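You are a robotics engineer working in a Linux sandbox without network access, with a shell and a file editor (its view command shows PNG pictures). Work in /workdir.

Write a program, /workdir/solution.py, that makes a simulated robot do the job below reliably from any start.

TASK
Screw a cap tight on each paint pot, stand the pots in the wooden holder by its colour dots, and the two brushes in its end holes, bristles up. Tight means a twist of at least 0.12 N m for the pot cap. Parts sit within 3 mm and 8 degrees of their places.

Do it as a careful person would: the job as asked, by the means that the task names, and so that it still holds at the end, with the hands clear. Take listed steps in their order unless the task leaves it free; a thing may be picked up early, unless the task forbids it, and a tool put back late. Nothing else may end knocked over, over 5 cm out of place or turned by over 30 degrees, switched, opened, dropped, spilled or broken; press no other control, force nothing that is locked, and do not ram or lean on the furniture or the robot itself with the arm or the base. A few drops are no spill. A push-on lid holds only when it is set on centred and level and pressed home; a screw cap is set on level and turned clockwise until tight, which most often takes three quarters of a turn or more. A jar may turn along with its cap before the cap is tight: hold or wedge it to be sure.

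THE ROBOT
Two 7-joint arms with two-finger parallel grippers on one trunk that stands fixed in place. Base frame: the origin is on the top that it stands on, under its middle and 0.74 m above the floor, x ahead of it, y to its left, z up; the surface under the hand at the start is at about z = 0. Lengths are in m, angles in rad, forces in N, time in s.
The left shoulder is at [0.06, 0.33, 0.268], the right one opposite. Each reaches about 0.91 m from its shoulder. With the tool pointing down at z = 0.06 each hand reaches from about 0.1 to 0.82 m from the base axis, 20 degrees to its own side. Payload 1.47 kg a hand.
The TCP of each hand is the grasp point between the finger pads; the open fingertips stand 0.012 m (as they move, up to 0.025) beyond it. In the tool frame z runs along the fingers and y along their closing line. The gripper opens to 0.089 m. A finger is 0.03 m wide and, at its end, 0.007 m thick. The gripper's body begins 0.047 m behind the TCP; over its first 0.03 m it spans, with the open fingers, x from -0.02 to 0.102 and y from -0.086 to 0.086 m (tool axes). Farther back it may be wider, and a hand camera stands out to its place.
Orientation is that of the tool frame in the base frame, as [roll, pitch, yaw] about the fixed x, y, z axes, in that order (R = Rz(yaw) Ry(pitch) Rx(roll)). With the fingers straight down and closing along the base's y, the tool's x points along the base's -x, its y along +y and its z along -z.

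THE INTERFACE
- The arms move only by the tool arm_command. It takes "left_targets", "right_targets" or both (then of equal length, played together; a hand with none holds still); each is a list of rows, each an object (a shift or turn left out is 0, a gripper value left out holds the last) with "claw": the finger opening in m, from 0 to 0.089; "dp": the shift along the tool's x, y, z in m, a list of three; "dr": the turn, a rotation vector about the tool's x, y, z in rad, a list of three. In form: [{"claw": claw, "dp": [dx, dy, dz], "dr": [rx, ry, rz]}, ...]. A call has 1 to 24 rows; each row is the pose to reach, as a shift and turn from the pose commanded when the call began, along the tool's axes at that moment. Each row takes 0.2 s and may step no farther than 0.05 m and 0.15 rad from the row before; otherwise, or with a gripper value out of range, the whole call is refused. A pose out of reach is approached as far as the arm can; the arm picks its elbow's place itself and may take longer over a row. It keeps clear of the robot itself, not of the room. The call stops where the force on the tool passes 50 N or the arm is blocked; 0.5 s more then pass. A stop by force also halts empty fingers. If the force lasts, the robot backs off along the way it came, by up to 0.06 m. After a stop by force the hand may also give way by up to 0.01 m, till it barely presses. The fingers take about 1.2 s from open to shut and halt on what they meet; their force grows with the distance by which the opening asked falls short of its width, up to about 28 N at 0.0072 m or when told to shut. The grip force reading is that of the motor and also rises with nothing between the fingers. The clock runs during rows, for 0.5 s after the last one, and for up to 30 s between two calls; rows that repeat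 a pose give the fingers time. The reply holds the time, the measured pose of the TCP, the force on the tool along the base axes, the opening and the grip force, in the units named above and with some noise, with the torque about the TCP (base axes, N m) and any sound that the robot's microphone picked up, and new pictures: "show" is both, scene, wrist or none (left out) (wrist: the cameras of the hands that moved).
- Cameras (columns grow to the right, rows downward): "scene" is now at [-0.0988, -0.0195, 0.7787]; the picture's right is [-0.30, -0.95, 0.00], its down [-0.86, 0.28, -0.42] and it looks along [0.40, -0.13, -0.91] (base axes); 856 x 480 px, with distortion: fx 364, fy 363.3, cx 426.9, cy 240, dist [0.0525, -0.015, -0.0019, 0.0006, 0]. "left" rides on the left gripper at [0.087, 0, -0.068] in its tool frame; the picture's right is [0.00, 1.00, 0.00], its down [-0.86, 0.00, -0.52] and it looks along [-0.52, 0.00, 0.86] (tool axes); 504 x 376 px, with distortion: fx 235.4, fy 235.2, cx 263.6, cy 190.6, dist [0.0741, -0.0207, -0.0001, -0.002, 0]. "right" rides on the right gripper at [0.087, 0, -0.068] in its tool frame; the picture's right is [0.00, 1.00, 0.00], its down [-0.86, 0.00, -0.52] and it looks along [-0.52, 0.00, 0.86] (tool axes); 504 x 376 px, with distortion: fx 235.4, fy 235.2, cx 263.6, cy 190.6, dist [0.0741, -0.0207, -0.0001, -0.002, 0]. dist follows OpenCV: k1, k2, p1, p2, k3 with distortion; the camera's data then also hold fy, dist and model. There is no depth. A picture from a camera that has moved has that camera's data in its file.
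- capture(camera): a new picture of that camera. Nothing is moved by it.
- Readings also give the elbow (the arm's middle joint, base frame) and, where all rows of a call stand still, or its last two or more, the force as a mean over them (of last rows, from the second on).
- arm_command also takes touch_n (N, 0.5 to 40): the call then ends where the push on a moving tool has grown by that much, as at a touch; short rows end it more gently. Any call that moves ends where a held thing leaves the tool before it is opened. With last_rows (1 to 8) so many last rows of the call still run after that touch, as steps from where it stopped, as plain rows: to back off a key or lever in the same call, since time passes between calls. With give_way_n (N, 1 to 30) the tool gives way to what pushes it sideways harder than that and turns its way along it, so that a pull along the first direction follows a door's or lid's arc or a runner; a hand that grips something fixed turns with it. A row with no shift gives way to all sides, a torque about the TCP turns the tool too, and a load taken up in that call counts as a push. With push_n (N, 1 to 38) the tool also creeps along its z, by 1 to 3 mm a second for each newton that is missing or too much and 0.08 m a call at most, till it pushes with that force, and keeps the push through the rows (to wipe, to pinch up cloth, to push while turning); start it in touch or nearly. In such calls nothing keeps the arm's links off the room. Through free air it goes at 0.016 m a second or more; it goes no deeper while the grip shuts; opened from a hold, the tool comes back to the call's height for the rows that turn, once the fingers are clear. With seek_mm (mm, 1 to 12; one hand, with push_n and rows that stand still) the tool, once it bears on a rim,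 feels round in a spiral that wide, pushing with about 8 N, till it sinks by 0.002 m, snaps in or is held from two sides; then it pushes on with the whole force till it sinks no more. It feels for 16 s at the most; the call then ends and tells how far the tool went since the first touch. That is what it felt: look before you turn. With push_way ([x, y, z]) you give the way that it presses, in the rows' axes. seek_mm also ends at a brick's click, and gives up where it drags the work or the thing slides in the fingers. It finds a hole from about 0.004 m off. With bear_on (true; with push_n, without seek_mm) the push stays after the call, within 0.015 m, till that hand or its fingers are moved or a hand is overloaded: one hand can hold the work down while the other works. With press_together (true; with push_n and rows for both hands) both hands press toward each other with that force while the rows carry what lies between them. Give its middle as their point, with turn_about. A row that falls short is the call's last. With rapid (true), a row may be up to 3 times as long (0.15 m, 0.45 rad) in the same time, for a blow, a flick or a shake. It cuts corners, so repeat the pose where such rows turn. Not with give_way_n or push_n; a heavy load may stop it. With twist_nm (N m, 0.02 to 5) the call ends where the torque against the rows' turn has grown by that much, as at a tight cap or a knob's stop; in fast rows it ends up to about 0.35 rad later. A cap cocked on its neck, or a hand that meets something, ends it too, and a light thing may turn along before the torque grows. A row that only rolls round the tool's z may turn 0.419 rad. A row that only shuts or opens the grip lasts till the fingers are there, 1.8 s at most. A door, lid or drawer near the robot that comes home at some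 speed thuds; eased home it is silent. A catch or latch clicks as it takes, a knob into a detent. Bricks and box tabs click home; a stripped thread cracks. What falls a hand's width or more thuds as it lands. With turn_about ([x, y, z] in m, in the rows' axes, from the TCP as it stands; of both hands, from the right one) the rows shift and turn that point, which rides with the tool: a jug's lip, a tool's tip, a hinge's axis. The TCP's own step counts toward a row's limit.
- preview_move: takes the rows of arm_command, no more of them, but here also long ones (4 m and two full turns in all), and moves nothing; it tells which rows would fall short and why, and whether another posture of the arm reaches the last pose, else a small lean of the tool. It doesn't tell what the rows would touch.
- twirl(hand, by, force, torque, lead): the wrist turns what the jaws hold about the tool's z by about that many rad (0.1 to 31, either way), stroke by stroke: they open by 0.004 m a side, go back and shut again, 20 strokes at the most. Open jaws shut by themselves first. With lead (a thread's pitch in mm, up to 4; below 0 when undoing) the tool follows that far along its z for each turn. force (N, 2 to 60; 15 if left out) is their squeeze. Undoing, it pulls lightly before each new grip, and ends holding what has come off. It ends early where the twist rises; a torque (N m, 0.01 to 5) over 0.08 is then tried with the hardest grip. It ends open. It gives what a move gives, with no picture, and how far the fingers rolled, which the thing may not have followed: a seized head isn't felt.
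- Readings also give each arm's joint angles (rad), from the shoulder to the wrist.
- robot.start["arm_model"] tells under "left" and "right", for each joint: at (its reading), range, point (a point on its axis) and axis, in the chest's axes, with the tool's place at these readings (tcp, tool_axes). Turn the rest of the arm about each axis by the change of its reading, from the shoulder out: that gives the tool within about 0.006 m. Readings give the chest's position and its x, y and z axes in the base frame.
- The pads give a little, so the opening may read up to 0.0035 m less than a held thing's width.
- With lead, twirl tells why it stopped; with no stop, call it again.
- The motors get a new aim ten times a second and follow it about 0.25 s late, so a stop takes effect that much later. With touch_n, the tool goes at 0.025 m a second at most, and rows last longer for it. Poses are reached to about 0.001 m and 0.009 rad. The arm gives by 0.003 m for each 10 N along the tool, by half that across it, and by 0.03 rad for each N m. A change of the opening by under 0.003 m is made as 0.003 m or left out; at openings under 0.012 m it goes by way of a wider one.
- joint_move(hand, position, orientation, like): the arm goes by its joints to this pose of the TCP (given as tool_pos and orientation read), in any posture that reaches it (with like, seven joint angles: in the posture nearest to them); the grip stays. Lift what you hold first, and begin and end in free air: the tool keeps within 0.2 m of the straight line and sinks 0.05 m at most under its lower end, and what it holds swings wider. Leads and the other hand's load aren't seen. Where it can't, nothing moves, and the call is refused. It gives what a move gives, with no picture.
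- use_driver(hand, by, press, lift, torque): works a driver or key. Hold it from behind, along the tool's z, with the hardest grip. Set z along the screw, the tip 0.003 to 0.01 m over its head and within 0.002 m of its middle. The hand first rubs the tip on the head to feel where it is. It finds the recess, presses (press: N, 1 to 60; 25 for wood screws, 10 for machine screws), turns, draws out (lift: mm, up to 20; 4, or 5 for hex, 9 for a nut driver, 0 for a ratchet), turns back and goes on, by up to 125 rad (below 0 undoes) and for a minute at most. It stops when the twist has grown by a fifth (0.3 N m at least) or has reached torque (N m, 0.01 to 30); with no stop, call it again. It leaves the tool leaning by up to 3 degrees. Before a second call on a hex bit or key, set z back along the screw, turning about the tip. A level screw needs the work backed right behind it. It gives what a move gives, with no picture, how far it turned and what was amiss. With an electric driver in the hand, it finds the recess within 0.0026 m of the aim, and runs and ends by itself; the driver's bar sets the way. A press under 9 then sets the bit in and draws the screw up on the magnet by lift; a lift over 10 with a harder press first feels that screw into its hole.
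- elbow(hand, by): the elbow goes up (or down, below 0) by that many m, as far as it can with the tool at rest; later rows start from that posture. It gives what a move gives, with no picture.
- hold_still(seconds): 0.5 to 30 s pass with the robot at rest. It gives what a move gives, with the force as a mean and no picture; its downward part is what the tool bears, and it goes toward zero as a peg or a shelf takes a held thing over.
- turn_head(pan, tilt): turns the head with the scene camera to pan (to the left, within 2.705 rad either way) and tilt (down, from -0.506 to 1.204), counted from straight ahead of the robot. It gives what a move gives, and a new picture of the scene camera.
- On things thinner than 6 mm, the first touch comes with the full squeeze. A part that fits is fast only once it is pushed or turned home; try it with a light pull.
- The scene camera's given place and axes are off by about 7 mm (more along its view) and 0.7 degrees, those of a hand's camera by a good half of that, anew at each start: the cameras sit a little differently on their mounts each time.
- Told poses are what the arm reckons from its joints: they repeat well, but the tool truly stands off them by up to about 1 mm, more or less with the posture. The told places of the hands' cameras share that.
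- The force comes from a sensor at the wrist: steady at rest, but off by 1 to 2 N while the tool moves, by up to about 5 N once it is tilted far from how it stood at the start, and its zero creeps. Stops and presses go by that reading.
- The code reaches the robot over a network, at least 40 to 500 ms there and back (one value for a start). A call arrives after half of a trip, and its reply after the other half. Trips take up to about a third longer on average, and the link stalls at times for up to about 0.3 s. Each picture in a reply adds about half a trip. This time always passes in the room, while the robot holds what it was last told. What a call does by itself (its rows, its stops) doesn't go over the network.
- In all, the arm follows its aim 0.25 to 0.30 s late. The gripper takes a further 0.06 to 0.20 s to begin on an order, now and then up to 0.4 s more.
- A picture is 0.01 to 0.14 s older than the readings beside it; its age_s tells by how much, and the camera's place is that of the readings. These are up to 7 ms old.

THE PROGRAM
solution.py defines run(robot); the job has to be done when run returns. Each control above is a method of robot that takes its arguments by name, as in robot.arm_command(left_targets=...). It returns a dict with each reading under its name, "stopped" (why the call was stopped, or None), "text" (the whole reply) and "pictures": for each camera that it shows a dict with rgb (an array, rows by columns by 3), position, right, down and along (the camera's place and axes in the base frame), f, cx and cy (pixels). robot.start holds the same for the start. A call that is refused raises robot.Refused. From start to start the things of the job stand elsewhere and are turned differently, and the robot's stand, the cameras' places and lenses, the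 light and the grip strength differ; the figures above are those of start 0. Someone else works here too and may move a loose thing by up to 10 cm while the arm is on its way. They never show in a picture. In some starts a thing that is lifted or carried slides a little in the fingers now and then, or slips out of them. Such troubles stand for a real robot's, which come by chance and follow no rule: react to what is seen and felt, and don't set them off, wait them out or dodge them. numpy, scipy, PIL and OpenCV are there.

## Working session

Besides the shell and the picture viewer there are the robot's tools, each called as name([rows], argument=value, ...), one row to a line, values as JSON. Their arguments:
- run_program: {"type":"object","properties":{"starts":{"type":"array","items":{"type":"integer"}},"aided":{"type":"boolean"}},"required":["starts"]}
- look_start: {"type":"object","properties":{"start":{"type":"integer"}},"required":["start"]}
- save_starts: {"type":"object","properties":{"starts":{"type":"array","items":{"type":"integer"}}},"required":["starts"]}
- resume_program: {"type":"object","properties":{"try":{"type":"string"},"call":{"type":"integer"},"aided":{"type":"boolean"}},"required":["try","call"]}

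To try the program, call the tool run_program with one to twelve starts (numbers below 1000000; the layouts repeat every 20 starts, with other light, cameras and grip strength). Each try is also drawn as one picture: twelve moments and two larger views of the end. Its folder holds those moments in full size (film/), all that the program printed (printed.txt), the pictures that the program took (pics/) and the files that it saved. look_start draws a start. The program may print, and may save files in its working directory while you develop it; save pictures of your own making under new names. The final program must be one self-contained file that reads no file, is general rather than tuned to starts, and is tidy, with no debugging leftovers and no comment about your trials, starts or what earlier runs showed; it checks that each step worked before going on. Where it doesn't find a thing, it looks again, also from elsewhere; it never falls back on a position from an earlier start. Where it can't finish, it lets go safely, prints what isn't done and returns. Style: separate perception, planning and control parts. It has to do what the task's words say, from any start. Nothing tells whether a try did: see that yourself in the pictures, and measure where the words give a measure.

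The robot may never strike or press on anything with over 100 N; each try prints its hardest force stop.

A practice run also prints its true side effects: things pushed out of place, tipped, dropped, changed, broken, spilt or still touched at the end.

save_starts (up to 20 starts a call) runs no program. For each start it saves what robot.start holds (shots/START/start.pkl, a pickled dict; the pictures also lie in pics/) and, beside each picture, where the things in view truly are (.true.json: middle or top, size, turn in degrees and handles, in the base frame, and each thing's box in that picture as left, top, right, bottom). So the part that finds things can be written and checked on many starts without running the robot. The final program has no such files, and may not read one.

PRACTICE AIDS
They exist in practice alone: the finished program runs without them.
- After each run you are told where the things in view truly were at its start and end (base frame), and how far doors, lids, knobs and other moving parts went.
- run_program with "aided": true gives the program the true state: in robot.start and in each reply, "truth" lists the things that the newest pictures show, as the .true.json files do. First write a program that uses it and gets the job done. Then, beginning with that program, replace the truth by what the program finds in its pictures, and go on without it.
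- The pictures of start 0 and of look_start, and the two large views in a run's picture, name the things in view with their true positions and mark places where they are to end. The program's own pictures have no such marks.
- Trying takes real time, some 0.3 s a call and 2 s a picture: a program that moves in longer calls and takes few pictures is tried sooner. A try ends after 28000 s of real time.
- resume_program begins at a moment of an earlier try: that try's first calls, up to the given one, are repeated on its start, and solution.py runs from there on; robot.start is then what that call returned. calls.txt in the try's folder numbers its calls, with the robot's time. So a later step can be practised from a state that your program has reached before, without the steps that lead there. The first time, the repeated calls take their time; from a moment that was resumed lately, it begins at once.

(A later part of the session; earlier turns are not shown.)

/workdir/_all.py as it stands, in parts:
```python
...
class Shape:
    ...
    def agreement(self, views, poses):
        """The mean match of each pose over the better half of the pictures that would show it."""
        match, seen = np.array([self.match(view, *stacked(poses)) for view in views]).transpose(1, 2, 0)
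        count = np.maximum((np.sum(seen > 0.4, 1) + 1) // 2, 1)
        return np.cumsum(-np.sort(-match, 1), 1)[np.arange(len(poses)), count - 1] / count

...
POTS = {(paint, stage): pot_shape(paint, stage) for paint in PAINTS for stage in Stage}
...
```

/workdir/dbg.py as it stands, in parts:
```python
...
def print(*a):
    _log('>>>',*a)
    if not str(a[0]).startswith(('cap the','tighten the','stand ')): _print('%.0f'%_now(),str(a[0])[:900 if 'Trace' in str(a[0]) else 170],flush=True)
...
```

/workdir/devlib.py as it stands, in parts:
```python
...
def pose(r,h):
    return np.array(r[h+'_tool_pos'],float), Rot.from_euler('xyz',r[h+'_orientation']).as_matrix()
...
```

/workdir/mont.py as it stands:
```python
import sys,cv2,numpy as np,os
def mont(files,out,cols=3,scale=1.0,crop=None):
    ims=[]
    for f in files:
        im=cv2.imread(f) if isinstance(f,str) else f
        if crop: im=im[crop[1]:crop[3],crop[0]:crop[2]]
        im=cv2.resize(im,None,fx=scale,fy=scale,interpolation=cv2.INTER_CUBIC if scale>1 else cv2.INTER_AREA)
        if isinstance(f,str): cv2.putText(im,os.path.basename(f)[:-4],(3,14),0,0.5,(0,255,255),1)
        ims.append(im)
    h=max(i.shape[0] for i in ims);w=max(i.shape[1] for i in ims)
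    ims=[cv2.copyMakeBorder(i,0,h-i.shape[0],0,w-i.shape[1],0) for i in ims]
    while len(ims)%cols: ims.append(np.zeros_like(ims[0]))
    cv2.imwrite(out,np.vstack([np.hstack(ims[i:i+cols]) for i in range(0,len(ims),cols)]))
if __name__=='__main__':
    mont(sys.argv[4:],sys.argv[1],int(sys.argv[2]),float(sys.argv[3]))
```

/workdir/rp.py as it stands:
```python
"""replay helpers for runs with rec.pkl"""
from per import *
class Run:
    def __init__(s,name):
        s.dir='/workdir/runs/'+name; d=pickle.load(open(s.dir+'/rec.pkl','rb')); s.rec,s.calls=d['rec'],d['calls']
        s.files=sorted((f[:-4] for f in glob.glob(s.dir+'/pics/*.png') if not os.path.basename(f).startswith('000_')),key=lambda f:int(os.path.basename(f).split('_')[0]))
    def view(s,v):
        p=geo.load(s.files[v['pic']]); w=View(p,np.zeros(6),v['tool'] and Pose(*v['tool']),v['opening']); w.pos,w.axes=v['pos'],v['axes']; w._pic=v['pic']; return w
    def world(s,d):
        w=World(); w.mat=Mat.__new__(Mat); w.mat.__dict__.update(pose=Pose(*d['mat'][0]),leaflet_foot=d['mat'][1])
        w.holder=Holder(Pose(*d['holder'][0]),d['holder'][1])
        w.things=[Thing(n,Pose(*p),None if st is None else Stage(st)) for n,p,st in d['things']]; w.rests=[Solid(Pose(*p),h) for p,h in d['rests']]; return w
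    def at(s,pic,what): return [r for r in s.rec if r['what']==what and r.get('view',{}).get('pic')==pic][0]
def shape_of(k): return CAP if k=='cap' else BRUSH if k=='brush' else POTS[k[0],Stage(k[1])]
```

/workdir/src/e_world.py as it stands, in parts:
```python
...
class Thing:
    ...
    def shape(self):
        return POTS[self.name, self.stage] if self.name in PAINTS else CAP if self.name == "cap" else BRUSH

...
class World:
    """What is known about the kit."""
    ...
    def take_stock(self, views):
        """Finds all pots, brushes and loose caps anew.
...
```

```bash
cd /workdir && awk '/DROP cap/{f=1} f' runs/033_start409/log.txt | grep -v -e withdraw -e ' brush ' -e survey -e recover -e take_stock| grep -v -E '^ +(yellow|orange|red|blue|pink|brown) pot' | grep -v 'travel.*tilt0' | cut -c1-170 | head -50; grep -n 'N' runs/033_start409/log.txt | grep -i 'force' | cut -c1-200
```

```text
1078.8 #554    >>> DROP cap at [426.1  25.   84.2]
1082.8 #557  >>> setback while trying to cap the brown pot: the cap slipped out of the fingers
1082.8 #557    unload 
         cap [401.6  26.6  24.3] t62 err [-0.4  0.6 -2.7] tilt 119
1119.2 #579  >>> lay a fallen or cocked cap flat
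1119.2 #579  set_aside 
1147.9 #580    travel l [416.7  32.1  44. ] az1 tilt18 c3.49 o52 q[0.6 0.3 0.  2.2 0.5 0.7 0.2]
1154.2 #584  >>> setback while trying to lay a fallen or cocked cap flat: the cap is not where it was
         cap [401.9  26.7  25.6] t118 err [-0.1  0.7 -1.4] tilt 119
1187.6 #605  >>> lay a fallen or cocked cap flat
1187.6 #605  set_aside 
1187.6 #605    travel r [410.4  31.4  46.3] az-1 tilt13 c2.52 o43 q[ 0.9  0.5  0.   1.9 -0.2  0.9  1. ]
1225.4 #609    track: p119 cap [401.3  23.1  25.6] t118 err [-0.7 -2.9 -1.4] tilt 119
1232.1 #612    clasp: right 0.0351 tool [409.7  28.4  46.7]
1233.5 #614    SLID [ 0.8 -0.8 -2.7] 0 deg
1233.5 #614    check_load: p120 grip [-7.1 -0.8 19.2] z [-49.6  -0.2  28.7] cap [403.2  32.3  68.3] t118 err [ 0.2 -1.7  0.3] tilt 119
1233.5 #614    travel r [228.4 -31.   41.1] az-157 tilt30 c0.72 o46 q[ 1.1 -0.1  0.   2.8 -1.6  0.3 -0.9]
1241.8 #617    check_load: p121 grip [-7.1 -0.8 19.2] z [-49.6  -0.2  28.7] cap [243.  -24.9  49.2] t90 err [ 0.  -0.9  0.2] tilt 90
1244.7 #618    lower: True off [ 0.7 -0.5  0.4]
         cap [242.2 -23.6  26. ] t90 err [0.2 0.4 0. ] tilt 90
1279.1 #640  >>> lay a fallen or cocked cap flat
1279.1 #640  set_aside 
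1305.0 #641    travel l [258.7 -17.3  42.3] az21 tilt20 c4.06 o52 q[0.9 0.2 0.  2.4 0.5 0.7 0.8]
1308.7 #644    track: p131 cap [241.7 -23.6  26. ] t90 err [-0.3  0.4  0. ] tilt 90
1315.2 #647    clasp: left 0.0343 tool [258.1 -17.3  42.1]
1316.6 #649    SLID [-2.2  0.9  0.8] 0 deg
1316.6 #649    check_load: p132 grip [-13.1   0.9  21.9] z [ 53.8  -0.1 -19.6] cap [253.9 -18.6  65.9] t90 err [-1.1 -0.6 -1.1] tilt 85
1316.6 #649    travel l [468.5 119.3  37.4] az-105 tilt70 c2.18 o46 q[ 0.   0.7  0.   2.1  1.2  1.4 -2.7]
1319.4 #650  >>> setback while trying to lay a fallen or cocked cap flat: joint_move was refused: it found no way there; nothing moved
1319.4 #650    unload 
1319.4 #650      travel l [260.  -15.7  44.1] az21 tilt20 c0.41 o46 q[0.9 0.2 0.  2.4 0.5 0.7 0.8]
1322.1 #652      check_load: p133 grip [-13.1   0.9  21.9] z [ 53.8  -0.1 -19.6] cap [242.8 -22.6  50.1] t90 err [-1.2 -0.6 -0.9] tilt 85
1325.1 #653      lower: True off [-0.7  0.5 -0.5]
         cap [245.6 -24.8  26.1] t90 err [0.6 0.2 0.1] tilt 90
1362.3 #676  >>> lay a fallen or cocked cap flat
1362.3 #676  set_aside 
1388.2 #677    travel l [262.2 -18.5  42.4] az21 tilt20 c4.86 o52 q[0.9 0.2 0.  2.4 0.5 0.7 0.8]
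1393.3 #681    track: p143 cap [245.  -24.8  26.1] t90 err [0.  0.2 0.1] tilt 90
1400.0 #684    clasp: left 0.0341 tool [261.3 -18.6  41.9]
1401.4 #686    check_load: p144 grip [-11.1   1.   20.2] z [ 53.8  -0.  -19.6] cap [259.5 -19.2  66.5] t90 err [0.5 0.8 0.5] tilt 90
1401.4 #686    travel l [468.4 118.4  34.9] az-105 tilt70 c3.04 o46 q[ 0.   0.7  0.   2.1  1.2  1.4 -2.7]
1403.4 #687  >>> setback while trying to lay a fallen or cocked cap flat: joint_move was refused: it found no way there; nothing moved
1403.4 #687    unload 
1403.4 #687      travel l [260.9 -17.7  43.3] az21 tilt20 c0.41 o46 q[0.9 0.2 0.  2.4 0.5 0.7 0.9]
1405.4 #689      check_load: p145 grip [-11.1   1.   20.2] z [ 53.8  -0.  -19.6] cap [245.  -24.2  50. ] t90 err [-0.  -0.2  1. ] tilt 90
1408.5 #690      lower: True off [0.7 0.  0.7]
         cap [245.9 -24.4  25.9] t90 err [-0.1  0.6 -0.1] tilt 90
1444.6 #713  >>> lay a fallen or cocked cap flat
1444.6 #713  set_aside 
1469.5 #714    travel l [262.4 -18.1  42.3] az21 tilt20 c5.66 o52 q[0.9 0.2 0.  2.4 0.5 0.7 0.9]
634:1782.9 #882    stop arm_command stopped in row 1 (left hand): the force on the tool passed its limit at 55 N (the readings are from after the stop); the commanded pose is now the mea
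```

```bash
cd /workdir && for f in $(grep -l 'left the tool' runs/*/log.txt); do echo == $f; grep -B2 'left the tool' $f | grep -v '^--' | cut -c1-125; done | grep -v -e 'lower:' -e 'track' | head -50; python3 mont.py m.png 3 1 runs/033_start413/pics/$(ls runs/033_start413/pics | grep png | sort -n | sed -n '104p') runs/033_start413/pics/$(ls runs/033_start413/pics | grep png | sort -n | sed -n '105p') runs/033_start413/pics/$(ls runs/033_start413/pics | grep png | sort -n | sed -n '76p')
```

```text
== runs/022_start55/log.txt
1077.8 #656  clasp: right 0.0344 tool [ 485.5 -126.    63.8]
1079.0 #657  stop arm_command stopped in row 3 (right hand): the held thing left the tool; the commanded pose is now the meas
== runs/025_start113/log.txt
 648.4 #393  check_load: p59 grip [-0.4 -0.5 33. ] z [  0.7   0.3 -57.3] blue pot4 [ 458.1 -114.1   72.2] t1 err [-0.9 -2.1  
 648.4 #393  travel r [270.  -50.  216.1] az70 tilt0 c1.02 o42 q[ 0.9 -0.4  0.   2.5  0.   1.1 -0.3]
 650.1 #394    stop arm_command stopped in row 5 (right hand): the held thing left the tool; the commanded pose is now the me
== runs/031_start309/log.txt
 126.0 #72    clasp: right 0.0344 tool [ 460.5 -107.9   66.1]
 134.2 #76  stop arm_command stopped in row 3 (right hand): the held thing left the tool; the commanded pose is now the measu
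== runs/033_start402/log.txt
 963.0 #522  clasp: right 0.0340 tool [ 424.4 -194.7   64.2]
 964.5 #523  stop arm_command stopped in row 3 (right hand): the held thing left the tool; the commanded pose is now the meas
1193.0 #634    check_load: p112 grip [-14.2   0.   24. ] z [ 49.5  -0.1 -28.9] blue pot4 [243.  105.6  66.1] t90 err [-18.2 -
1193.0 #634    travel l [266.5 -21.7  58.5] az-105 tilt60 c1.90 o46 q[ 0.7  0.2  0.   2.6  1.8  0.9 -2.8]
1194.8 #635      stop arm_command stopped in row 1 (left hand): the held thing left the tool; the commanded pose is now the m
== runs/033_start409/log.txt
 300.9 #162    clasp: left 0.0343 tool [476.9 125.4  66. ]
 307.4 #165  >>> DROP orange pot at [476.4 125.6  45.4]
 311.2 #167  stop arm_command stopped in row 1 (left hand): the held thing left the tool; the commanded pose is now the measu
== runs/033_start413/log.txt
 920.1 #486    clasp: left 0.0343 tool [364.7  27.4  67.5]
 921.4 #487    stop arm_command stopped in row 3 (left hand): the held thing left the tool; the commanded pose is now the mea
```

View /workdir/m.png

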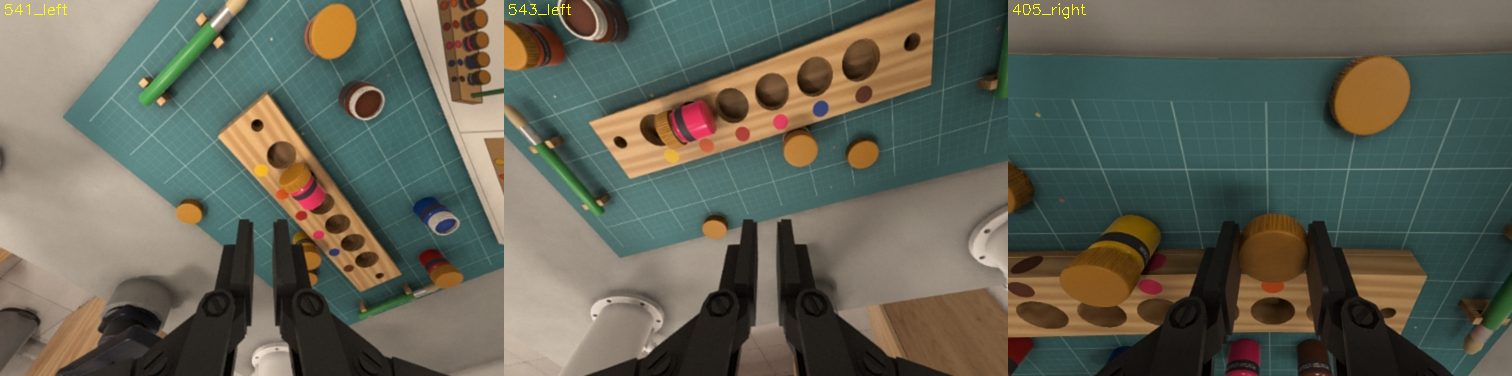

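```bash
cd /workdir && cat > t_s1.py <<'E'
"""t_s1.py run k paint : trace of the search for one paint in survey k"""
from rp import *
np.set_printoptions(precision=1,suppress=True)
R=Run(sys.argv[1]); S=[r for r in R.rec if r['what']=='take_stock']; print([r['n'] for r in S]); r=[x for x in S if x['n']==int(sys.argv[2])][0]
w=R.world(r['world']); V=[R.view(v) for v in r['views']]; paint=sys.argv[3]
J=World._judge
def j(self,views,shape,guess):
    m,p=J(self,views,shape,guess)
    if any(shape is s for k,s in POTS.items() if k[0]==paint) and (m>0.3 or len(sys.argv)>4): print([int(k[1]) for k,s in POTS.items() if s is shape],'guess',guess.pos*1e3,'t%.0f'%np.degrees(guess.tilt),'agr %.2f'%shape.agreement(views,[guess])[0],'->',p.pos*1e3,'t%.0f'%np.degrees(p.tilt),'%.2f'%m)
    return m,p
World._judge=j
t=time.process_time(); w.take_stock(V); print('%.1f s'%(time.process_time()-t))
for t in w.things:
    if t.name==paint or t.pose.tilt>0.1 and t.name!='brush': print(t,t.stage,t.pose.pos*1e3,'t%.0f'%np.degrees(t.pose.tilt))
print([(x['name'],x['centre'],x['tilt']) for x in r['truth'] if x.get('tilt',0)>5 and 'pot' in x['name']])
E
python3 t_s1.py 033_start413 509 pink a | tail -22 | cut -c1-150; python3 t_s1.py 033_start413 460 pink a | tail -12| cut -c1-150
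```

```text
[27, 120, 178, 356, 460, 469, 478, 509, 518, 527, 712, 721, 730, 798, 807, 816, 855, 864, 873, 911, 920, 929, 968, 977, 986, 1024, 1033, 1042, 1081, 1
[0] guess [364.1  79.6  37. ] t0 agr 0.04 -> [364.1  79.6  37. ] t0 0.00
[1] guess [364.1  79.6  40.1] t0 agr 0.34 -> [364.1  79.6  40.1] t0 0.00
[4] guess [364.1  79.6  38.2] t0 agr 0.37 -> [364.1  79.6  38.2] t0 0.00
[0] guess [364.   37.6  37. ] t0 agr 0.49 -> [363.3  34.9  35.8] t24 0.32
[1] guess [364.   37.6  40.1] t0 agr 0.17 -> [364.   37.6  40.1] t0 0.00
[4] guess [364.   37.6  38.2] t0 agr 0.17 -> [364.   37.6  38.2] t0 0.00
[0] guess [363.9  -4.4  37. ] t0 agr 0.07 -> [363.9  -4.4  37. ] t0 0.00
[1] guess [363.9  -4.4  40.1] t0 agr 0.34 -> [363.9  -4.4  40.1] t0 0.00
[4] guess [363.9  -4.4  38.2] t0 agr 0.35 -> [363.9  -4.4  38.2] t0 0.00
[0] guess [363.7 -46.4  37. ] t0 agr 0.06 -> [363.7 -46.4  37. ] t0 0.00
[1] guess [363.7 -46.4  40.1] t0 agr 0.37 -> [363.7 -46.4  40.1] t0 0.00
[4] guess [363.7 -46.4  38.2] t0 agr 0.39 -> [363.7 -46.4  38.2] t0 0.00
[0] guess [363.6 -88.4  37. ] t0 agr 0.06 -> [363.6 -88.4  37. ] t0 0.00
[1] guess [363.6 -88.4  40.1] t0 agr 0.38 -> [363.6 -88.4  40.1] t0 0.00
[4] guess [363.6 -88.4  38.2] t0 agr 0.39 -> [363.6 -88.4  38.2] t0 0.00
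[0] guess [ 363.5 -130.4   37. ] t0 agr 0.07 -> [ 363.5 -130.4   37. ] t0 0.00
[1] guess [ 363.5 -130.4   40.1] t0 agr 0.36 -> [ 363.5 -130.4   40.1] t0 0.00
[4] guess [ 363.5 -130.4   38.2] t0 agr 0.37 -> [ 363.5 -130.4   38.2] t0 0.00
15.8 s
[('paint pot', [0.363, 0.039, 0.049], 89), ('pot cap', [0.363, 0.057, 0.05], 89)]
[0] guess [363.7 -46.1  37. ] t0 agr 0.06 -> [363.7 -46.1  37. ] t0 0.00
[1] guess [363.7 -46.1  40.1] t0 agr 0.35 -> [363.7 -46.1  40.1] t0 0.00
[4] guess [363.7 -46.1  38.2] t0 agr 0.36 -> [363.7 -46.1  38.2] t0 0.00
[0] guess [363.6 -88.1  37. ] t0 agr 0.04 -> [363.6 -88.1  37. ] t0 0.00
[1] guess [363.6 -88.1  40.1] t0 agr 0.38 -> [363.6 -88.1  40.1] t0 0.00
[4] guess [363.6 -88.1  38.2] t0 agr 0.37 -> [363.6 -88.1  38.2] t0 0.00
[0] guess [ 363.4 -130.1   37. ] t0 agr 0.05 -> [ 363.4 -130.1   37. ] t0 0.00
[1] guess [ 363.4 -130.1   40.1] t0 agr 0.41 -> [ 363.4 -130.1   40.1] t0 0.00
[4] guess [ 363.4 -130.1   38.2] t0 agr 0.42 -> [ 363.4 -130.1   38.2] t0 0.00
16.9 s
cap None [365.   13.7  54.2] t49
[('paint pot', [0.365, 0.0, 0.042], 50), ('pot cap', [0.365, 0.014, 0.054], 50)]
```

```bash
cd /workdir && wc -l src/*.py && diff -rq src src_bak8; ls
```

```text
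   200 src/a_base.py
   243 src/b_view.py
   144 src/c_shape.py
   148 src/d_holder.py
   385 src/e_world.py
   125 src/f_chain.py
   312 src/g_plan.py
   154 src/h_arm.py
   366 src/i_work.py
   103 src/j_job.py
  2180 total
__pycache__
_all.py
body.pkl
build.py
ch1.py
ch2.py
ch3.py
dbg.py
dev2.py
devlib.py
dump.py
dump.txt
e1.py
e2.py
e3.py
e4.py
e5.py
e6.py
ed.py
geo.py
kin.py
lint.py
m.png
mont.py
mounts.pkl
o1.txt
o2.txt
p_drift.py
p_drop.py
p_flip.py
p_prev.py
p_resume.py
p_ret.py
p_stop.py
p_survey.py
per.py
pics
rp.py
rq.py
runs
shots
solution.py
src
src_bak1
src_bak2
src_bak3
src_bak4
src_bak5
src_bak6
src_bak7
src_bak8
start0
t_1.py
t_a.py
t_all.py
t_b.py
t_body.py
t_body2.py
t_br.py
t_brush.py
t_cal.py
t_col.py
t_dbg.py
t_dbg2.py
t_dim.py
t_dim2.py
t_fix.py
t_flip.py
t_flip2.py
t_gs.py
t_gv.py
t_h.py
t_hol.py
t_hold.py
t_ik.py
t_ins.py
t_ins2.py
t_keep.py
t_keep2.py
t_keep3.py
t_keep4.py
t_keep5.py
t_mer.py
t_plan.py
t_post.py
t_prof.py
t_pt.py
t_q1.py
t_q2.py
t_q3.py
t_rp.py
t_s1.py
t_sph.py
t_st.py
t_stats.py
t_sv.py
t_sw.py
t_tk.py
t_tk2.py
t_x.py
tidy1.py
truth20.pkl
view
```

```bash
cd /workdir && cat src/a_base.py src/b_view.py src/c_shape.py
```

```text
"""Paint set: cap the six pots, stand them in the holder by colour, stand the brushes in its end holes.

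Parts of this file:
  geometry    small helpers and the sizes of the kit and of the hand
  perception  pictures -> places of the mat, holder, pots, caps and brushes
  planning    arm kinematics, clearances, choice of hand, grasp and path
  control     motion of one arm; the skills; the job
Lengths are in m, angles in rad, all in the robot's base frame unless said otherwise.
"""
import copy
import itertools
import math
from collections import Counter
from contextlib import suppress
from dataclasses import dataclass, field, replace
from enum import IntEnum
from functools import partial

import cv2
import numpy as np
from scipy.optimize import linear_sum_assignment
from scipy.spatial.transform import Rotation

# ======================================================================================
# Geometry
# ======================================================================================

X, Y, UP = np.eye(3)

MAT_TOP = 0.009
MAT_SIZE = np.array([0.53, 0.56])
LEAFLET_WIDTH, LEAFLET_TOP, LEAFLET_LEAN = 0.42, 0.274, math.radians(29)
HOLDER_SIZE = np.array([0.068, 0.330, 0.024])
HOLDER_TOP = MAT_TOP + HOLDER_SIZE[2]
HOLE_DEPTH = 0.018
# Middles of the holder's marks, from the middle of its top; its x points from the dots to the sockets.
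SOCKETS = np.array([[0.007, 0.042 * (2.5 - i), 0.0] for i in range(6)])
DOTS = SOCKETS - [0.0295, 0.0, 0.0]
END_HOLES = np.array([[0.007, 0.148, 0.0], [0.007, -0.148, 0.0]])
REST_HEIGHT = 0.0247        # of a brush's axis, on its two blocks
NECK_DEPTH = 0.0065         # how far a cap goes over the neck before its thread bears
THREAD_LEAD = 0.003 / math.tau
FINGER_HALF_WIDTH = 0.015
WIDE_OPEN = 0.088


class Setback(Exception):
    """A step did not go as planned; the job looks at everything again and goes on from there."""


def unit(v):
    v = np.asarray(v, float)
    return v / (np.linalg.norm(v, axis=-1, keepdims=True) + 1e-12)


def norm(v):
    return float(np.linalg.norm(v))


def wrap(angle):
    return (angle + math.pi) % math.tau - math.pi


def turn(vector):
    """Rotation matrix of a rotation vector."""
    return cv2.Rodrigues(np.asarray(vector, float))[0]


def turn_of(matrix):
    """Rotation vector of a rotation matrix."""
    return Rotation.from_matrix(matrix).as_rotvec()


def heading(azimuth):
    return np.array([math.cos(azimuth), math.sin(azimuth), 0.0])


def azimuth_of(v):
    return math.atan2(v[1], v[0])


def at_height(point, z):
    return np.array([point[0], point[1], z], float)


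def apart(a, b):
    """Distance seen from above."""
    return math.hypot(a[0] - b[0], a[1] - b[1])


def angle_between(a, b):
    return math.acos(float(np.clip(unit(a) @ unit(b), -1.0, 1.0)))


def swing(a, b):
    """Rotation vector of the shortest turn that takes direction a to direction b."""
    normal = np.cross(a, b)
    if norm(normal) < 1e-9:
        normal = np.cross(a, X if abs(a[0]) < 0.9 else Y)
    return unit(normal) * angle_between(a, b)


def ramp(value, zero, one):
    return np.clip((value - zero) / (one - zero), 0.0, 1.0)


@dataclass(frozen=True, eq=False)
class Pose:
    """A frame: its origin, and its axes as the columns of a matrix."""
    pos: np.ndarray
    axes: np.ndarray

    @staticmethod
    def along(pos, z):
        """The frame with that z axis whose y axis lies level."""
        tilt = angle_between(UP, z)
        return Pose(np.asarray(pos, float), turn(azimuth_of(z) * UP) @ turn(tilt * Y) if tilt > 0.02 else np.eye(3))

    @property
    def z(self):
        return self.axes[:, 2]

    @property
    def tilt(self):
        return angle_between(UP, self.z)

    def place(self, points):
        return points @ self.axes.T + self.pos

    def local(self, points):
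        return (points - self.pos) @ self.axes

    def __matmul__(self, inner):
        return Pose(self.place(inner.pos), self.axes @ inner.axes)

    def inverse(self):
        return Pose(-self.pos @ self.axes, self.axes.T)

    def shifted(self, by):
        return Pose(self.pos + by, self.axes)

    def turned(self, vector, about=None):
        about, matrix = self.pos if about is None else about, turn(vector)
        return Pose(about + matrix @ (self.pos - about), matrix @ self.axes)


def between(a, b, share):
    return Pose(a.pos + share * (b.pos - a.pos), turn(share * turn_of(b.axes @ a.axes.T)) @ a.axes)


def turn_between(a, b):
    return norm(turn_of(b.axes @ a.axes.T))


def stacked(poses):
    return np.array([pose.pos for pose in poses]), np.array([pose.axes for pose in poses])


@dataclass(frozen=True, eq=False)
class Solid:
    """A box, or a cylinder about its z axis, given by its half sizes."""
    pose: Pose
    half: tuple
    cylinder: bool = False

    def distance(self, points):
        p = np.abs(self.pose.local(points))
        out = p - self.half
        if self.cylinder:
            out = np.stack([np.hypot(p[..., 0], p[..., 1]) - self.half[0], out[..., 2]], -1)
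        return np.linalg.norm(np.maximum(out, 0), axis=-1) + np.minimum(out.max(-1), 0)

    def hides(self, eye, points):
        start = self.pose.local(eye)
        way = self.pose.local(points) - start + 1e-12
        near, far = (-np.sign(way) * self.half - start) / way, (np.sign(way) * self.half - start) / way
        enter, leave = np.maximum(near.max(-1), 0.0), np.minimum(far.min(-1), 1.0)
        if not self.cylinder:
            return enter < leave
        closest = np.clip(-(way[..., :2] @ start[:2]) / np.sum(way[..., :2] ** 2, -1), enter, leave)
        return (enter < leave) & (np.linalg.norm(start[:2] + closest[..., None] * way[..., :2], axis=-1) < self.half[0])


def level_pose(x, y, z, yaw=0.0):
    return Pose(np.array([x, y, z], float), turn(yaw * UP))


def hand_axes(camera_azimuth, lean=0.0):
    """Fingers down with the camera towards an azimuth; a lean above 0 raises the camera's side."""
    return turn(camera_azimuth * UP) @ turn(-lean * Y) @ np.diag([1.0, -1.0, -1.0])


def fingertip(opening):
    """How far the fingertips stand beyond the TCP: they swing on links of 55 mm."""
    return math.sqrt(0.055 ** 2 - (opening / 2 - 0.0089) ** 2) - 0.030


def finger_thickness(behind_tip):
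    return np.interp(behind_tip, [0.0, 0.012, 0.035, 0.058, 0.085], [0.007, 0.009, 0.014, 0.034, 0.042])


# ======================================================================================
# Perception
# ======================================================================================

MAT_RGB = np.array([55.0, 90.0, 97.0])       # the cutting mat serves as the white reference
WOOD_RGB = np.array([190.0, 160.0, 115.0])
PAINTS = {"yellow": (230, 190, 40), "orange": (220, 100, 50), "red": (160, 40, 45),
          "pink": (220, 60, 110), "blue": (50, 70, 160), "brown": (90, 55, 45)}
COLOURS = {   # hue and its tolerance in degrees, range of saturation, range of value
    "yellow": (46.5, 3.5, (0.55, 1.0), (55, 999)),
    "orange": (18.5, 4.0, (0.64, 1.0), (70, 999)),
    "red": (0.0, 5.0, (0.55, 1.0), (35, 999)),
    "pink": (341.0, 6.0, (0.50, 1.0), (50, 999)),
    "blue": (222.0, 9.0, (0.50, 1.0), (30, 999)),
    "brown": (15.0, 6.0, (0.22, 0.56), (22, 105)),
    "cap": (35.0, 3.5, (0.55, 1.0), (45, 999)),
    "wood": (32.0, 7.0, (0.30, 0.50), (80, 999)),
    "green": (132.0, 16.0, (0.30, 1.0), (30, 999)),
    "bristle": (45.0, 12.0, (0.18, 0.40), (85, 999)),
    "mat": (190.0, 12.0, (0.28, 0.70), (25, 999)),
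    "white": (0.0, 180.0, (0.0, 0.20), (85, 999)),
    "black": (0.0, 180.0, (0.0, 1.0), (0, 50)),
}

TINTS = {**PAINTS, "cap": (200, 135, 45), "green": (60, 150, 80), "bristle": (200, 185, 140),
         "white": (200, 200, 200), "black": (35, 35, 35), "mat": MAT_RGB}


def colour_step(before, after):
    """The direction in RGB of an edge between two colours, whatever their shading; zero if one is not known."""
    if not (before and after):
        return np.zeros(3)
    if {before, after} & {"white", "black"}:
        return unit(np.subtract(TINTS[after], TINTS[before]))
    return unit(unit(TINTS[after]) - unit(TINTS[before]))


class View:
    """One picture, colour-balanced, with the pose and lens of its camera.

    For a hand's camera, `tool` is the hand's pose and `opening` that of its fingers.
    """

    def __init__(self, picture, mount=np.zeros(6), tool=None, opening=0.0):
        self.focal = np.array([picture["f"], picture.get("fy", picture["f"])])
        self.centre = np.array([picture["cx"], picture["cy"]])
        self.dist = np.array(picture.get("dist", np.zeros(5)), float)
        self.told_pos = np.array(picture["position"], float)
        self.told_axes = np.array([picture[k] for k in ("right", "down", "along")], float)
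        self.tool, self.opening = tool, opening
        self.screens = []
        self.rgb = self._balanced(np.ascontiguousarray(picture["rgb"], np.uint8))
        self._hsv = cv2.split(cv2.cvtColor(self.rgb, cv2.COLOR_RGB2HSV))
        self._likeness = {}
        self._mount(mount)

    @staticmethod
    def _balanced(rgb):
        hue, sat, val = cv2.split(cv2.cvtColor(rgb[::2, ::2], cv2.COLOR_RGB2HSV))
        mat = (hue > 76) & (hue < 104) & (sat > 55) & (val > 35)
        gain = MAT_RGB / np.median(rgb[::2, ::2][mat], axis=0) if mat.sum() > 500 else np.ones(3)
        return cv2.GaussianBlur((rgb * gain).astype(np.float32), (0, 0), 0.6)

    def _mount(self, mount):
        self.pos = self.told_pos + mount[:3] @ self.told_axes
        self.axes = turn(mount[3:]) @ self.told_axes

    def remounted(self, mount):
        """The same picture with the camera shifted and turned (6 numbers, in its own axes)."""
        other = copy.copy(self)
        other._mount(mount)
        return other

    def among(self, solids):
        """The same picture, knowing that these solids may stand in the way."""
        other = copy.copy(self)
        other.screens = list(solids)
        return other

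    def likeness(self, colour):
        """An image of how much each pixel looks like a colour, from 0 to 1."""
        if colour not in self._likeness:
            centre, tolerance, (sat_low, sat_high), (val_low, val_high) = COLOURS[colour]
            hue, sat, val = self._hsv
            off = np.abs((hue - centre + 180) % 360 - 180)
            self._likeness[colour] = (
                ramp(off, tolerance + 5, tolerance)
                * ramp(sat, sat_low - 0.18, sat_low) * ramp(sat, sat_high + 0.15, sat_high)
                * ramp(val, 0.6 * val_low - 1, val_low) * ramp(val, 1.5 * val_high, val_high)).astype(np.float32)
        return self._likeness[colour]

    def project(self, points):
        """Pixels of points; those far outside the field of view land far outside the picture."""
        c = (np.asarray(points) - self.pos) @ self.axes.T
        depth = np.maximum(c[..., 2], 1e-4)
        x, y = np.clip(c[..., 0] / depth, -3, 3), np.clip(c[..., 1] / depth, -3, 3)
        k1, k2, p1, p2, k3 = self.dist
        r2 = np.minimum(x * x + y * y, 3.0)
        gain = 1 + r2 * (k1 + r2 * (k2 + r2 * k3))
        lens = np.stack([x * gain + 2 * p1 * x * y + p2 * (r2 + 2 * x * x),
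                         y * gain + p1 * (r2 + 2 * y * y) + 2 * p2 * x * y], -1)
        return lens * self.focal + self.centre

    def shows(self, points, margin=2):
        """Which points are in the picture and not hidden."""
        height, width = self.rgb.shape[:2]
        pixels = self.project(points)
        shown = np.all((pixels >= margin) & (pixels <= np.array([width, height]) - 1 - margin), axis=-1)
        for screen in self.screens:
            shown &= ~screen.hides(self.pos, points)
        return shown if self.tool is None else shown & ~self._behind_fingers(points)

    def _behind_fingers(self, points):
        eye = self.tool.local(self.pos)
        sight = self.tool.local(points) - eye
        hidden = np.zeros(points.shape[:-1], bool)
        for x in np.linspace(-FINGER_HALF_WIDTH, FINGER_HALF_WIDTH, 7):
            share = (x - eye[0]) / np.minimum(sight[..., 0], -1e-6)
            in_finger = np.abs(eye[1] + share * sight[..., 1]) - self.opening / 2
            behind_tip = fingertip(self.opening) - (eye[2] + share * sight[..., 2])
            hidden |= ((share < 1) & (behind_tip > -0.002) & (in_finger > -0.0002)
                       & (in_finger < finger_thickness(behind_tip) + 0.003))
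        return hidden

    def slide(self, point, heights):
        """The points at these heights that are seen in the same direction as a point."""
        return self.pos + np.multiply.outer((heights - self.pos[2]) / (point[2] - self.pos[2]), point - self.pos)

    def sample(self, pixels, image=None):
        """Values of the picture (or of an image of its size) at an array of pixels; 0 outside."""
        image = self.rgb if image is None else image
        flat = np.asarray(pixels, np.float32).reshape(-1, 2)
        grid = np.resize(flat, (len(flat) // 1024 + 1, 1024, 2))
        values = cv2.remap(image, grid, None, cv2.INTER_LINEAR).reshape(-1, *image.shape[2:])
        return values[:len(flat)].reshape(*np.shape(pixels)[:-1], *image.shape[2:])

    def like(self, colour, points):
        return self.sample(self.project(points), self.likeness(colour))


@dataclass
class Outline:
    """Points on the edges of a body, with the edges' directions there."""
    points: np.ndarray
    along: np.ndarray
    inward: np.ndarray       # across the edge, the way in which the colour step is counted
    step: np.ndarray         # direction of that step in RGB; zero where any change of colour will do

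    @staticmethod
    def join(parts):
        return Outline(*(np.concatenate([getattr(part, name) for part in parts])
                         for name in ("points", "along", "inward", "step")))

    def only(self, keep):
        return Outline(self.points[keep], self.along[keep], self.inward[keep], self.step[keep])

    def placed(self, pose):
        return Outline(pose.place(self.points), self.along @ pose.axes.T, self.inward @ pose.axes.T, self.step)


def spokes(count):
    """Level unit vectors, evenly spread."""
    angles = (np.arange(count) + 0.5) * math.tau / count
    return np.stack([np.cos(angles), np.sin(angles), np.zeros(count)], 1)


def circle(centre, radius, count, step=(0, 0, 0)):
    out = spokes(count)
    return Outline(centre + radius * out, np.cross(UP, out), -out, np.tile(unit(step), (count, 1)))


def segment(a, b, count, inward=(0, 0, 0), step=(0, 0, 0)):
    share = (np.arange(count)[:, None] + 0.5) / count
    return Outline(a + share * (b - a), *(np.tile(unit(v), (count, 1)) for v in (b - a, inward, step)))


def find_edges(view, outline, reach):
    """Looks up to `reach` pixels to either side of each outline point for its colour step.

    Returns the pixels found, the edges' normals and the strengths of the steps.
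    """
    pixels = view.project(outline.points)
    along = unit(view.project(outline.points + 2e-4 * outline.along) - pixels)
    normal = along[:, ::-1] * [-1, 1]
    inward = view.project(outline.points + 2e-4 * outline.inward) - pixels
    normal *= np.where(np.sum(normal * inward, -1) < 0, -1, 1)[:, None]
    offsets = np.arange(-reach - 1.5, reach + 1.51, 0.5)
    line = pixels[:, None] + offsets[:, None] * normal[:, None]
    colours = sum(view.sample(line + shift * along[:, None]) for shift in (-1, 0, 1)) / 3
    change = (colours[:, 4:] - colours[:, :-4]) / 2
    slope = np.linalg.norm(change, axis=-1)
    alike = np.where(outline.step.any(1)[:, None], np.einsum("nkc,nc->nk", unit(change), outline.step), 1.0)
    offsets = offsets[2:-2]
    peak = (slope[:, 1:-1] >= slope[:, :-2]) & (slope[:, 1:-1] >= slope[:, 2:])
    merit = (slope * np.interp(alike, [-0.3, 0.1, 0.4], [0.05, 0.35, 1.0]))[:, 1:-1]
    merit *= peak * np.exp(-0.35 * (offsets[1:-1] / reach) ** 2)
    rows, best = np.arange(len(pixels)), merit.argmax(1) + 1
    before, top, after = (slope[rows, best + k] for k in (-1, 0, 1))
    shift = offsets[best] + 0.25 * np.clip((before - after) / np.minimum(before - 2 * top + after, -1e-6), -1, 1)
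    return pixels + shift[:, None] * normal, normal, np.maximum(merit[rows, best - 1], 0)


@dataclass
class Fit:
    values: np.ndarray
    support: float           # share of the visible outline that lies on a matching edge
    count: int               # number of outline points in sight


def fit_outline(outline_for, staging, start, spread, reaches=(6, 4, 2.5, 1.5), faint=2.0):
    """Moves a body until its outline lies on the edges in the pictures.

    outline_for(eye) is the body's outline in its own frame; staging(values) is a list of
    (view, pose of the body); spread is how far each value is thought to be off.
    """
    start, spread = np.array(start, float), np.array(spread, float)
    values = start.copy()
    for reach in reaches:
        outlines, edges = [], []
        for view, pose in staging(values):
            outline = outline_for(pose.local(view.pos))
            outlines.append(outline.only(view.shows(pose.place(outline.points), reach + 3)))
            edges.append(find_edges(view, outlines[-1].placed(pose), reach))
        found, normal, strength = (np.concatenate(part) for part in zip(*edges))
        if len(found) < 8:
            return Fit(values, 0.0, len(found))

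        def across_edges(trial):
            pixels = [view.project(pose.place(o.points)) for (view, pose), o in zip(staging(trial), outlines)]
            return np.sum((np.concatenate(pixels) - found) * normal, -1)

        miss = -across_edges(values)
        slopes = np.stack([(across_edges(values + 1e-3 * nudge) + miss) / 1e-3 for nudge in np.diag(spread)], 1)
        trust = ramp(strength, faint, 4 * faint)
        off, change = (values - start) / spread, np.zeros(len(values))
        for scale in (1.0, 0.5, 0.3, 0.2, 0.2):
            weight = trust / (1 + ((miss - slopes @ change) / max(scale * reach, 0.6)) ** 2) ** 2 / 0.7 ** 2
            weighted = slopes.T * weight
            change = np.linalg.solve(weighted @ slopes + np.eye(len(values)), weighted @ miss - off)
        values = values + change * spread
    return Fit(values, float(np.mean((trust > 0) & (np.abs(miss - slopes @ change) < 0.9))), len(found))


class Shape:
    """A turned part, about the z axis through its middle.

    The profile lists its rings from the foot to the top as (radius, height, colour of the band
    that leads up to the ring); a band without a colour is not used to recognise the part.
    `marked` are the heights of those rings that show as a line on its face; the fingers take it
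    between the heights `held`.
    """

    def __init__(self, profile, marked, held):
        rings = np.array([(0.0, 0.0)] + [ring[:2] for ring in profile])
        self.radius, self.length = rings.max(0)
        self.marked = np.isin(rings[:, 1], marked)
        self.rings = rings - [0.0, self.length / 2]
        self.normals = unit(np.diff(rings, axis=0))[:, ::-1] * [1, -1]
        self.colours = [colour for _, _, colour in profile]
        self.skin = self._skin()
        self.held = np.array(held) - self.length / 2
        self.width = 2 * self.radius
        self.hull = np.concatenate([radius * spokes(24) + height * UP for radius, height in self.rings[1:-1]])

    def _skin(self):
        """For each colour: points spread over its bands, and their normals scaled by the area they stand for."""
        skin = {}
        for low, high, normal, colour in zip(self.rings, self.rings[1:], self.normals, self.colours):
            slant = norm(high - low)
            rows = math.ceil(slant / 0.009)
            for radius, height in low + (np.arange(rows)[:, None] + 0.5) / rows * (high - low) if colour else ():
                out = spokes(max(5, round(radius / 0.0013)))
                area = math.tau * radius * slant / rows / len(out)
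                skin.setdefault(colour, []).append(
                    np.c_[radius * out + height * UP, area * (normal[0] * out + normal[1] * UP)])
        return {colour: np.hsplit(np.concatenate(parts), 2) for colour, parts in skin.items()}

    def reach_down(self, axis):
        """How far its lowest point lies under its middle."""
        level = math.sqrt(max(0.0, 1 - axis[2] ** 2))
        return float(np.max(self.rings[:, 0] * level - self.rings[:, 1] * axis[2]))

    def outline(self, eye):
        """Its contour and the lines on its face as seen from a point."""
        parts = []
        for index, (radius, height) in enumerate(self.rings[1:-1], 1):
            out = spokes(max(16, round(radius / 0.0004)))
            points = radius * out + height * UP
            outward, upward = np.sum((eye - points) * out, -1), eye[2] - height
            (r0, h0), (r1, h1) = self.normals[index - 1:index + 1]
            lower, upper = self.colours[index - 1:index + 1]
            below, above = r0 * outward + h0 * upward > 0, r1 * outward + h1 * upward > 0
            convex = r0 * h1 - h0 * r1 > 0
            for keep, inward, step in (
                    (convex & below & ~above, h0 * out - r0 * UP, colour_step("mat", lower)),
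                    (convex & above & ~below, r1 * UP - h1 * out, colour_step("mat", upper)),
                    (self.marked[index] & above & below, r1 * UP - h1 * out, colour_step(lower, upper))):
                if keep.any():
                    parts.append(Outline(points, out[:, [1, 0, 2]] * [-1, 1, 0], inward, 0 * out + step).only(keep))
        for low, high, normal, colour in zip(self.rings, self.rings[1:], self.normals, self.colours):
            count = min(round(norm(high - low) / 0.002), 20)
            cos = (low[0] - normal[1] * (eye[2] - low[1]) / max(normal[0], 1e-9)) / max(norm(eye[:2]), 1e-9)
            for side in (1, -1) if count > 1 and abs(cos) < 0.95 else ():
                out = heading(azimuth_of(eye) + side * math.acos(cos))
                ends = low[0] * out + low[1] * UP, high[0] * out + high[1] * UP
                parts.append(segment(*ends, count, -out, colour_step("mat", colour)))
        outline = Outline.join(parts)
        steps = np.arange(0.001, min(self.length, 0.05), 0.002)[:, None, None]
        way = outline.points + steps * unit(eye - outline.points)
        hull = np.interp(way[..., 2], self.rings[1:-1, 1], self.rings[1:-1, 0], left=0.0, right=0.0)
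        return outline.only(~np.any(np.hypot(way[..., 0], way[..., 1]) < hull - 0.0003, axis=0))

    def match(self, view, centres, axes):
        """For each of many poses: how well the picture's colours agree, and the share of the part in sight."""
        agreed, seen, facing = np.zeros((3, len(centres)))
        for colour, (points, normals) in self.skin.items():
            points = centres[:, None] + points @ axes.transpose(0, 2, 1)
            area = np.sum((normals @ axes.transpose(0, 2, 1)) * unit(view.pos - centres)[:, None], -1).clip(0)
            shown = area * view.shows(points)
            agreed += np.sum(shown * view.like(colour, points), 1)
            seen += shown.sum(1)
            facing += area.sum(1)
        return agreed / np.maximum(seen, 0.5 * facing + 1e-12), seen / (facing + 1e-12)

    def agreement(self, views, poses):
        """The mean match of each pose over the better half of the pictures that would show it."""
        match, seen = np.array([self.match(view, *stacked(poses)) for view in views]).transpose(1, 2, 0)
        count = np.maximum((np.sum(seen > 0.4, 1) + 1) // 2, 1)
        return np.cumsum(-np.sort(-match, 1), 1)[np.arange(len(poses)), count - 1] / count

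    def best_of(self, views, poses):
        """The pose that the colours in all the pictures agree with best."""
        match, seen = np.array([self.match(view, *stacked(poses)) for view in views]).transpose(1, 2, 0)
        return poses[np.argmax(np.sum((match - 0.5) * seen ** 2, 1))]

    def lengthwise(self, views, pose):
        """The best pose along the same line, either way round."""
        shifts = np.arange(-0.55 * self.length, 0.55 * self.length, 0.002)
        return self.best_of(views, [Pose.along(pose.pos + shift * pose.z, way * pose.z)
                                    for way in (1, -1) for shift in shifts])

    def polished(self, views, pose, shift, tilt):
        """The best pose nearby, found in ever smaller steps."""
        steps = np.random.default_rng(0).normal(size=(5, 48, 2, 3)) * 0.65 ** np.arange(5)[:, None, None, None]
        for trials in steps:
            pose = self.best_of(views, [pose] + [pose.shifted(shift * a).turned(tilt * b) for a, b in trials])
        return pose

    def fit(self, views, guess, shift, tilt, axes=np.eye(3), reaches=(6, 4, 2.5, 1.5)):
        """The pose near a guess at which the outline fits, and its Fit.

        The guess is thought to be off by `shift` along and by `tilt` about the given axes.
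        """
        def pose_at(values):
            return guess.turned(axes @ values[3:]).shifted(axes @ values[:3])

        def staging(values):
            pose = pose_at(values)
            return [(view, pose) for view in views]

        spread = np.r_[np.broadcast_to(shift, 3), np.broadcast_to(tilt, 3)] + 1e-6
        fit = fit_outline(self.outline, staging, np.zeros(6), spread, reaches)
        return pose_at(fit.values), fit


class Stage(IntEnum):
    """Where a pot's cap is: off, resting on the neck, or in one of three even steps down its thread."""
    OPEN, CAPPED, STARTED, NEARLY_DOWN, SCREWED = range(5)


def pot_shape(paint, stage):
    body = [(0.0141, 0.0, paint), (0.0159, 0.0017, paint), (0.0159, 0.0188, paint), (0.0159, 0.0266, "black"),
            (0.0159, 0.029, paint), (0.0138, 0.0322, paint)]
    if stage == Stage.OPEN:
        top = [(0.0138, 0.0438, "white"), (0.0122, 0.04385, "white"), (0.0, 0.0439, paint)]
        return Shape(body + top, marked=(0.0188, 0.0266, 0.0322, 0.04385), held=(0.015, 0.029))
    rim = np.interp(stage, (Stage.CAPPED, Stage.SCREWED), (0.0372, 0.0333))
    top = [(0.0138, rim, None), (0.017, rim, None), (0.017, rim + 0.0129, "cap"), (0.0, rim + 0.013, "cap")]
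    return Shape(body + top, marked=(0.0188, 0.0266, rim + 0.0129), held=(rim, rim + 0.013))


POTS = {(paint, stage): pot_shape(paint, stage) for paint in PAINTS for stage in Stage}
CAP = Shape([(0.017, 0.0, "cap"), (0.017, 0.0129, "cap"), (0.0, 0.013, "cap")], marked=(0.0, 0.0129), held=(0.0, 0.013))
BRUSH = Shape([(0.0035, 0.0, "green"), (0.0061, 0.0036, "green"), (0.0061, 0.1002, "green"), (0.0054, 0.1003, None),
               (0.0054, 0.1187, None), (0.0059, 0.1284, "bristle"), (0.0041, 0.1384, "bristle"),
               (0.0017, 0.1417, "bristle"), (0.0, 0.1418, None)], marked=(0.1002, 0.1187), held=(0.046, 0.082))
```

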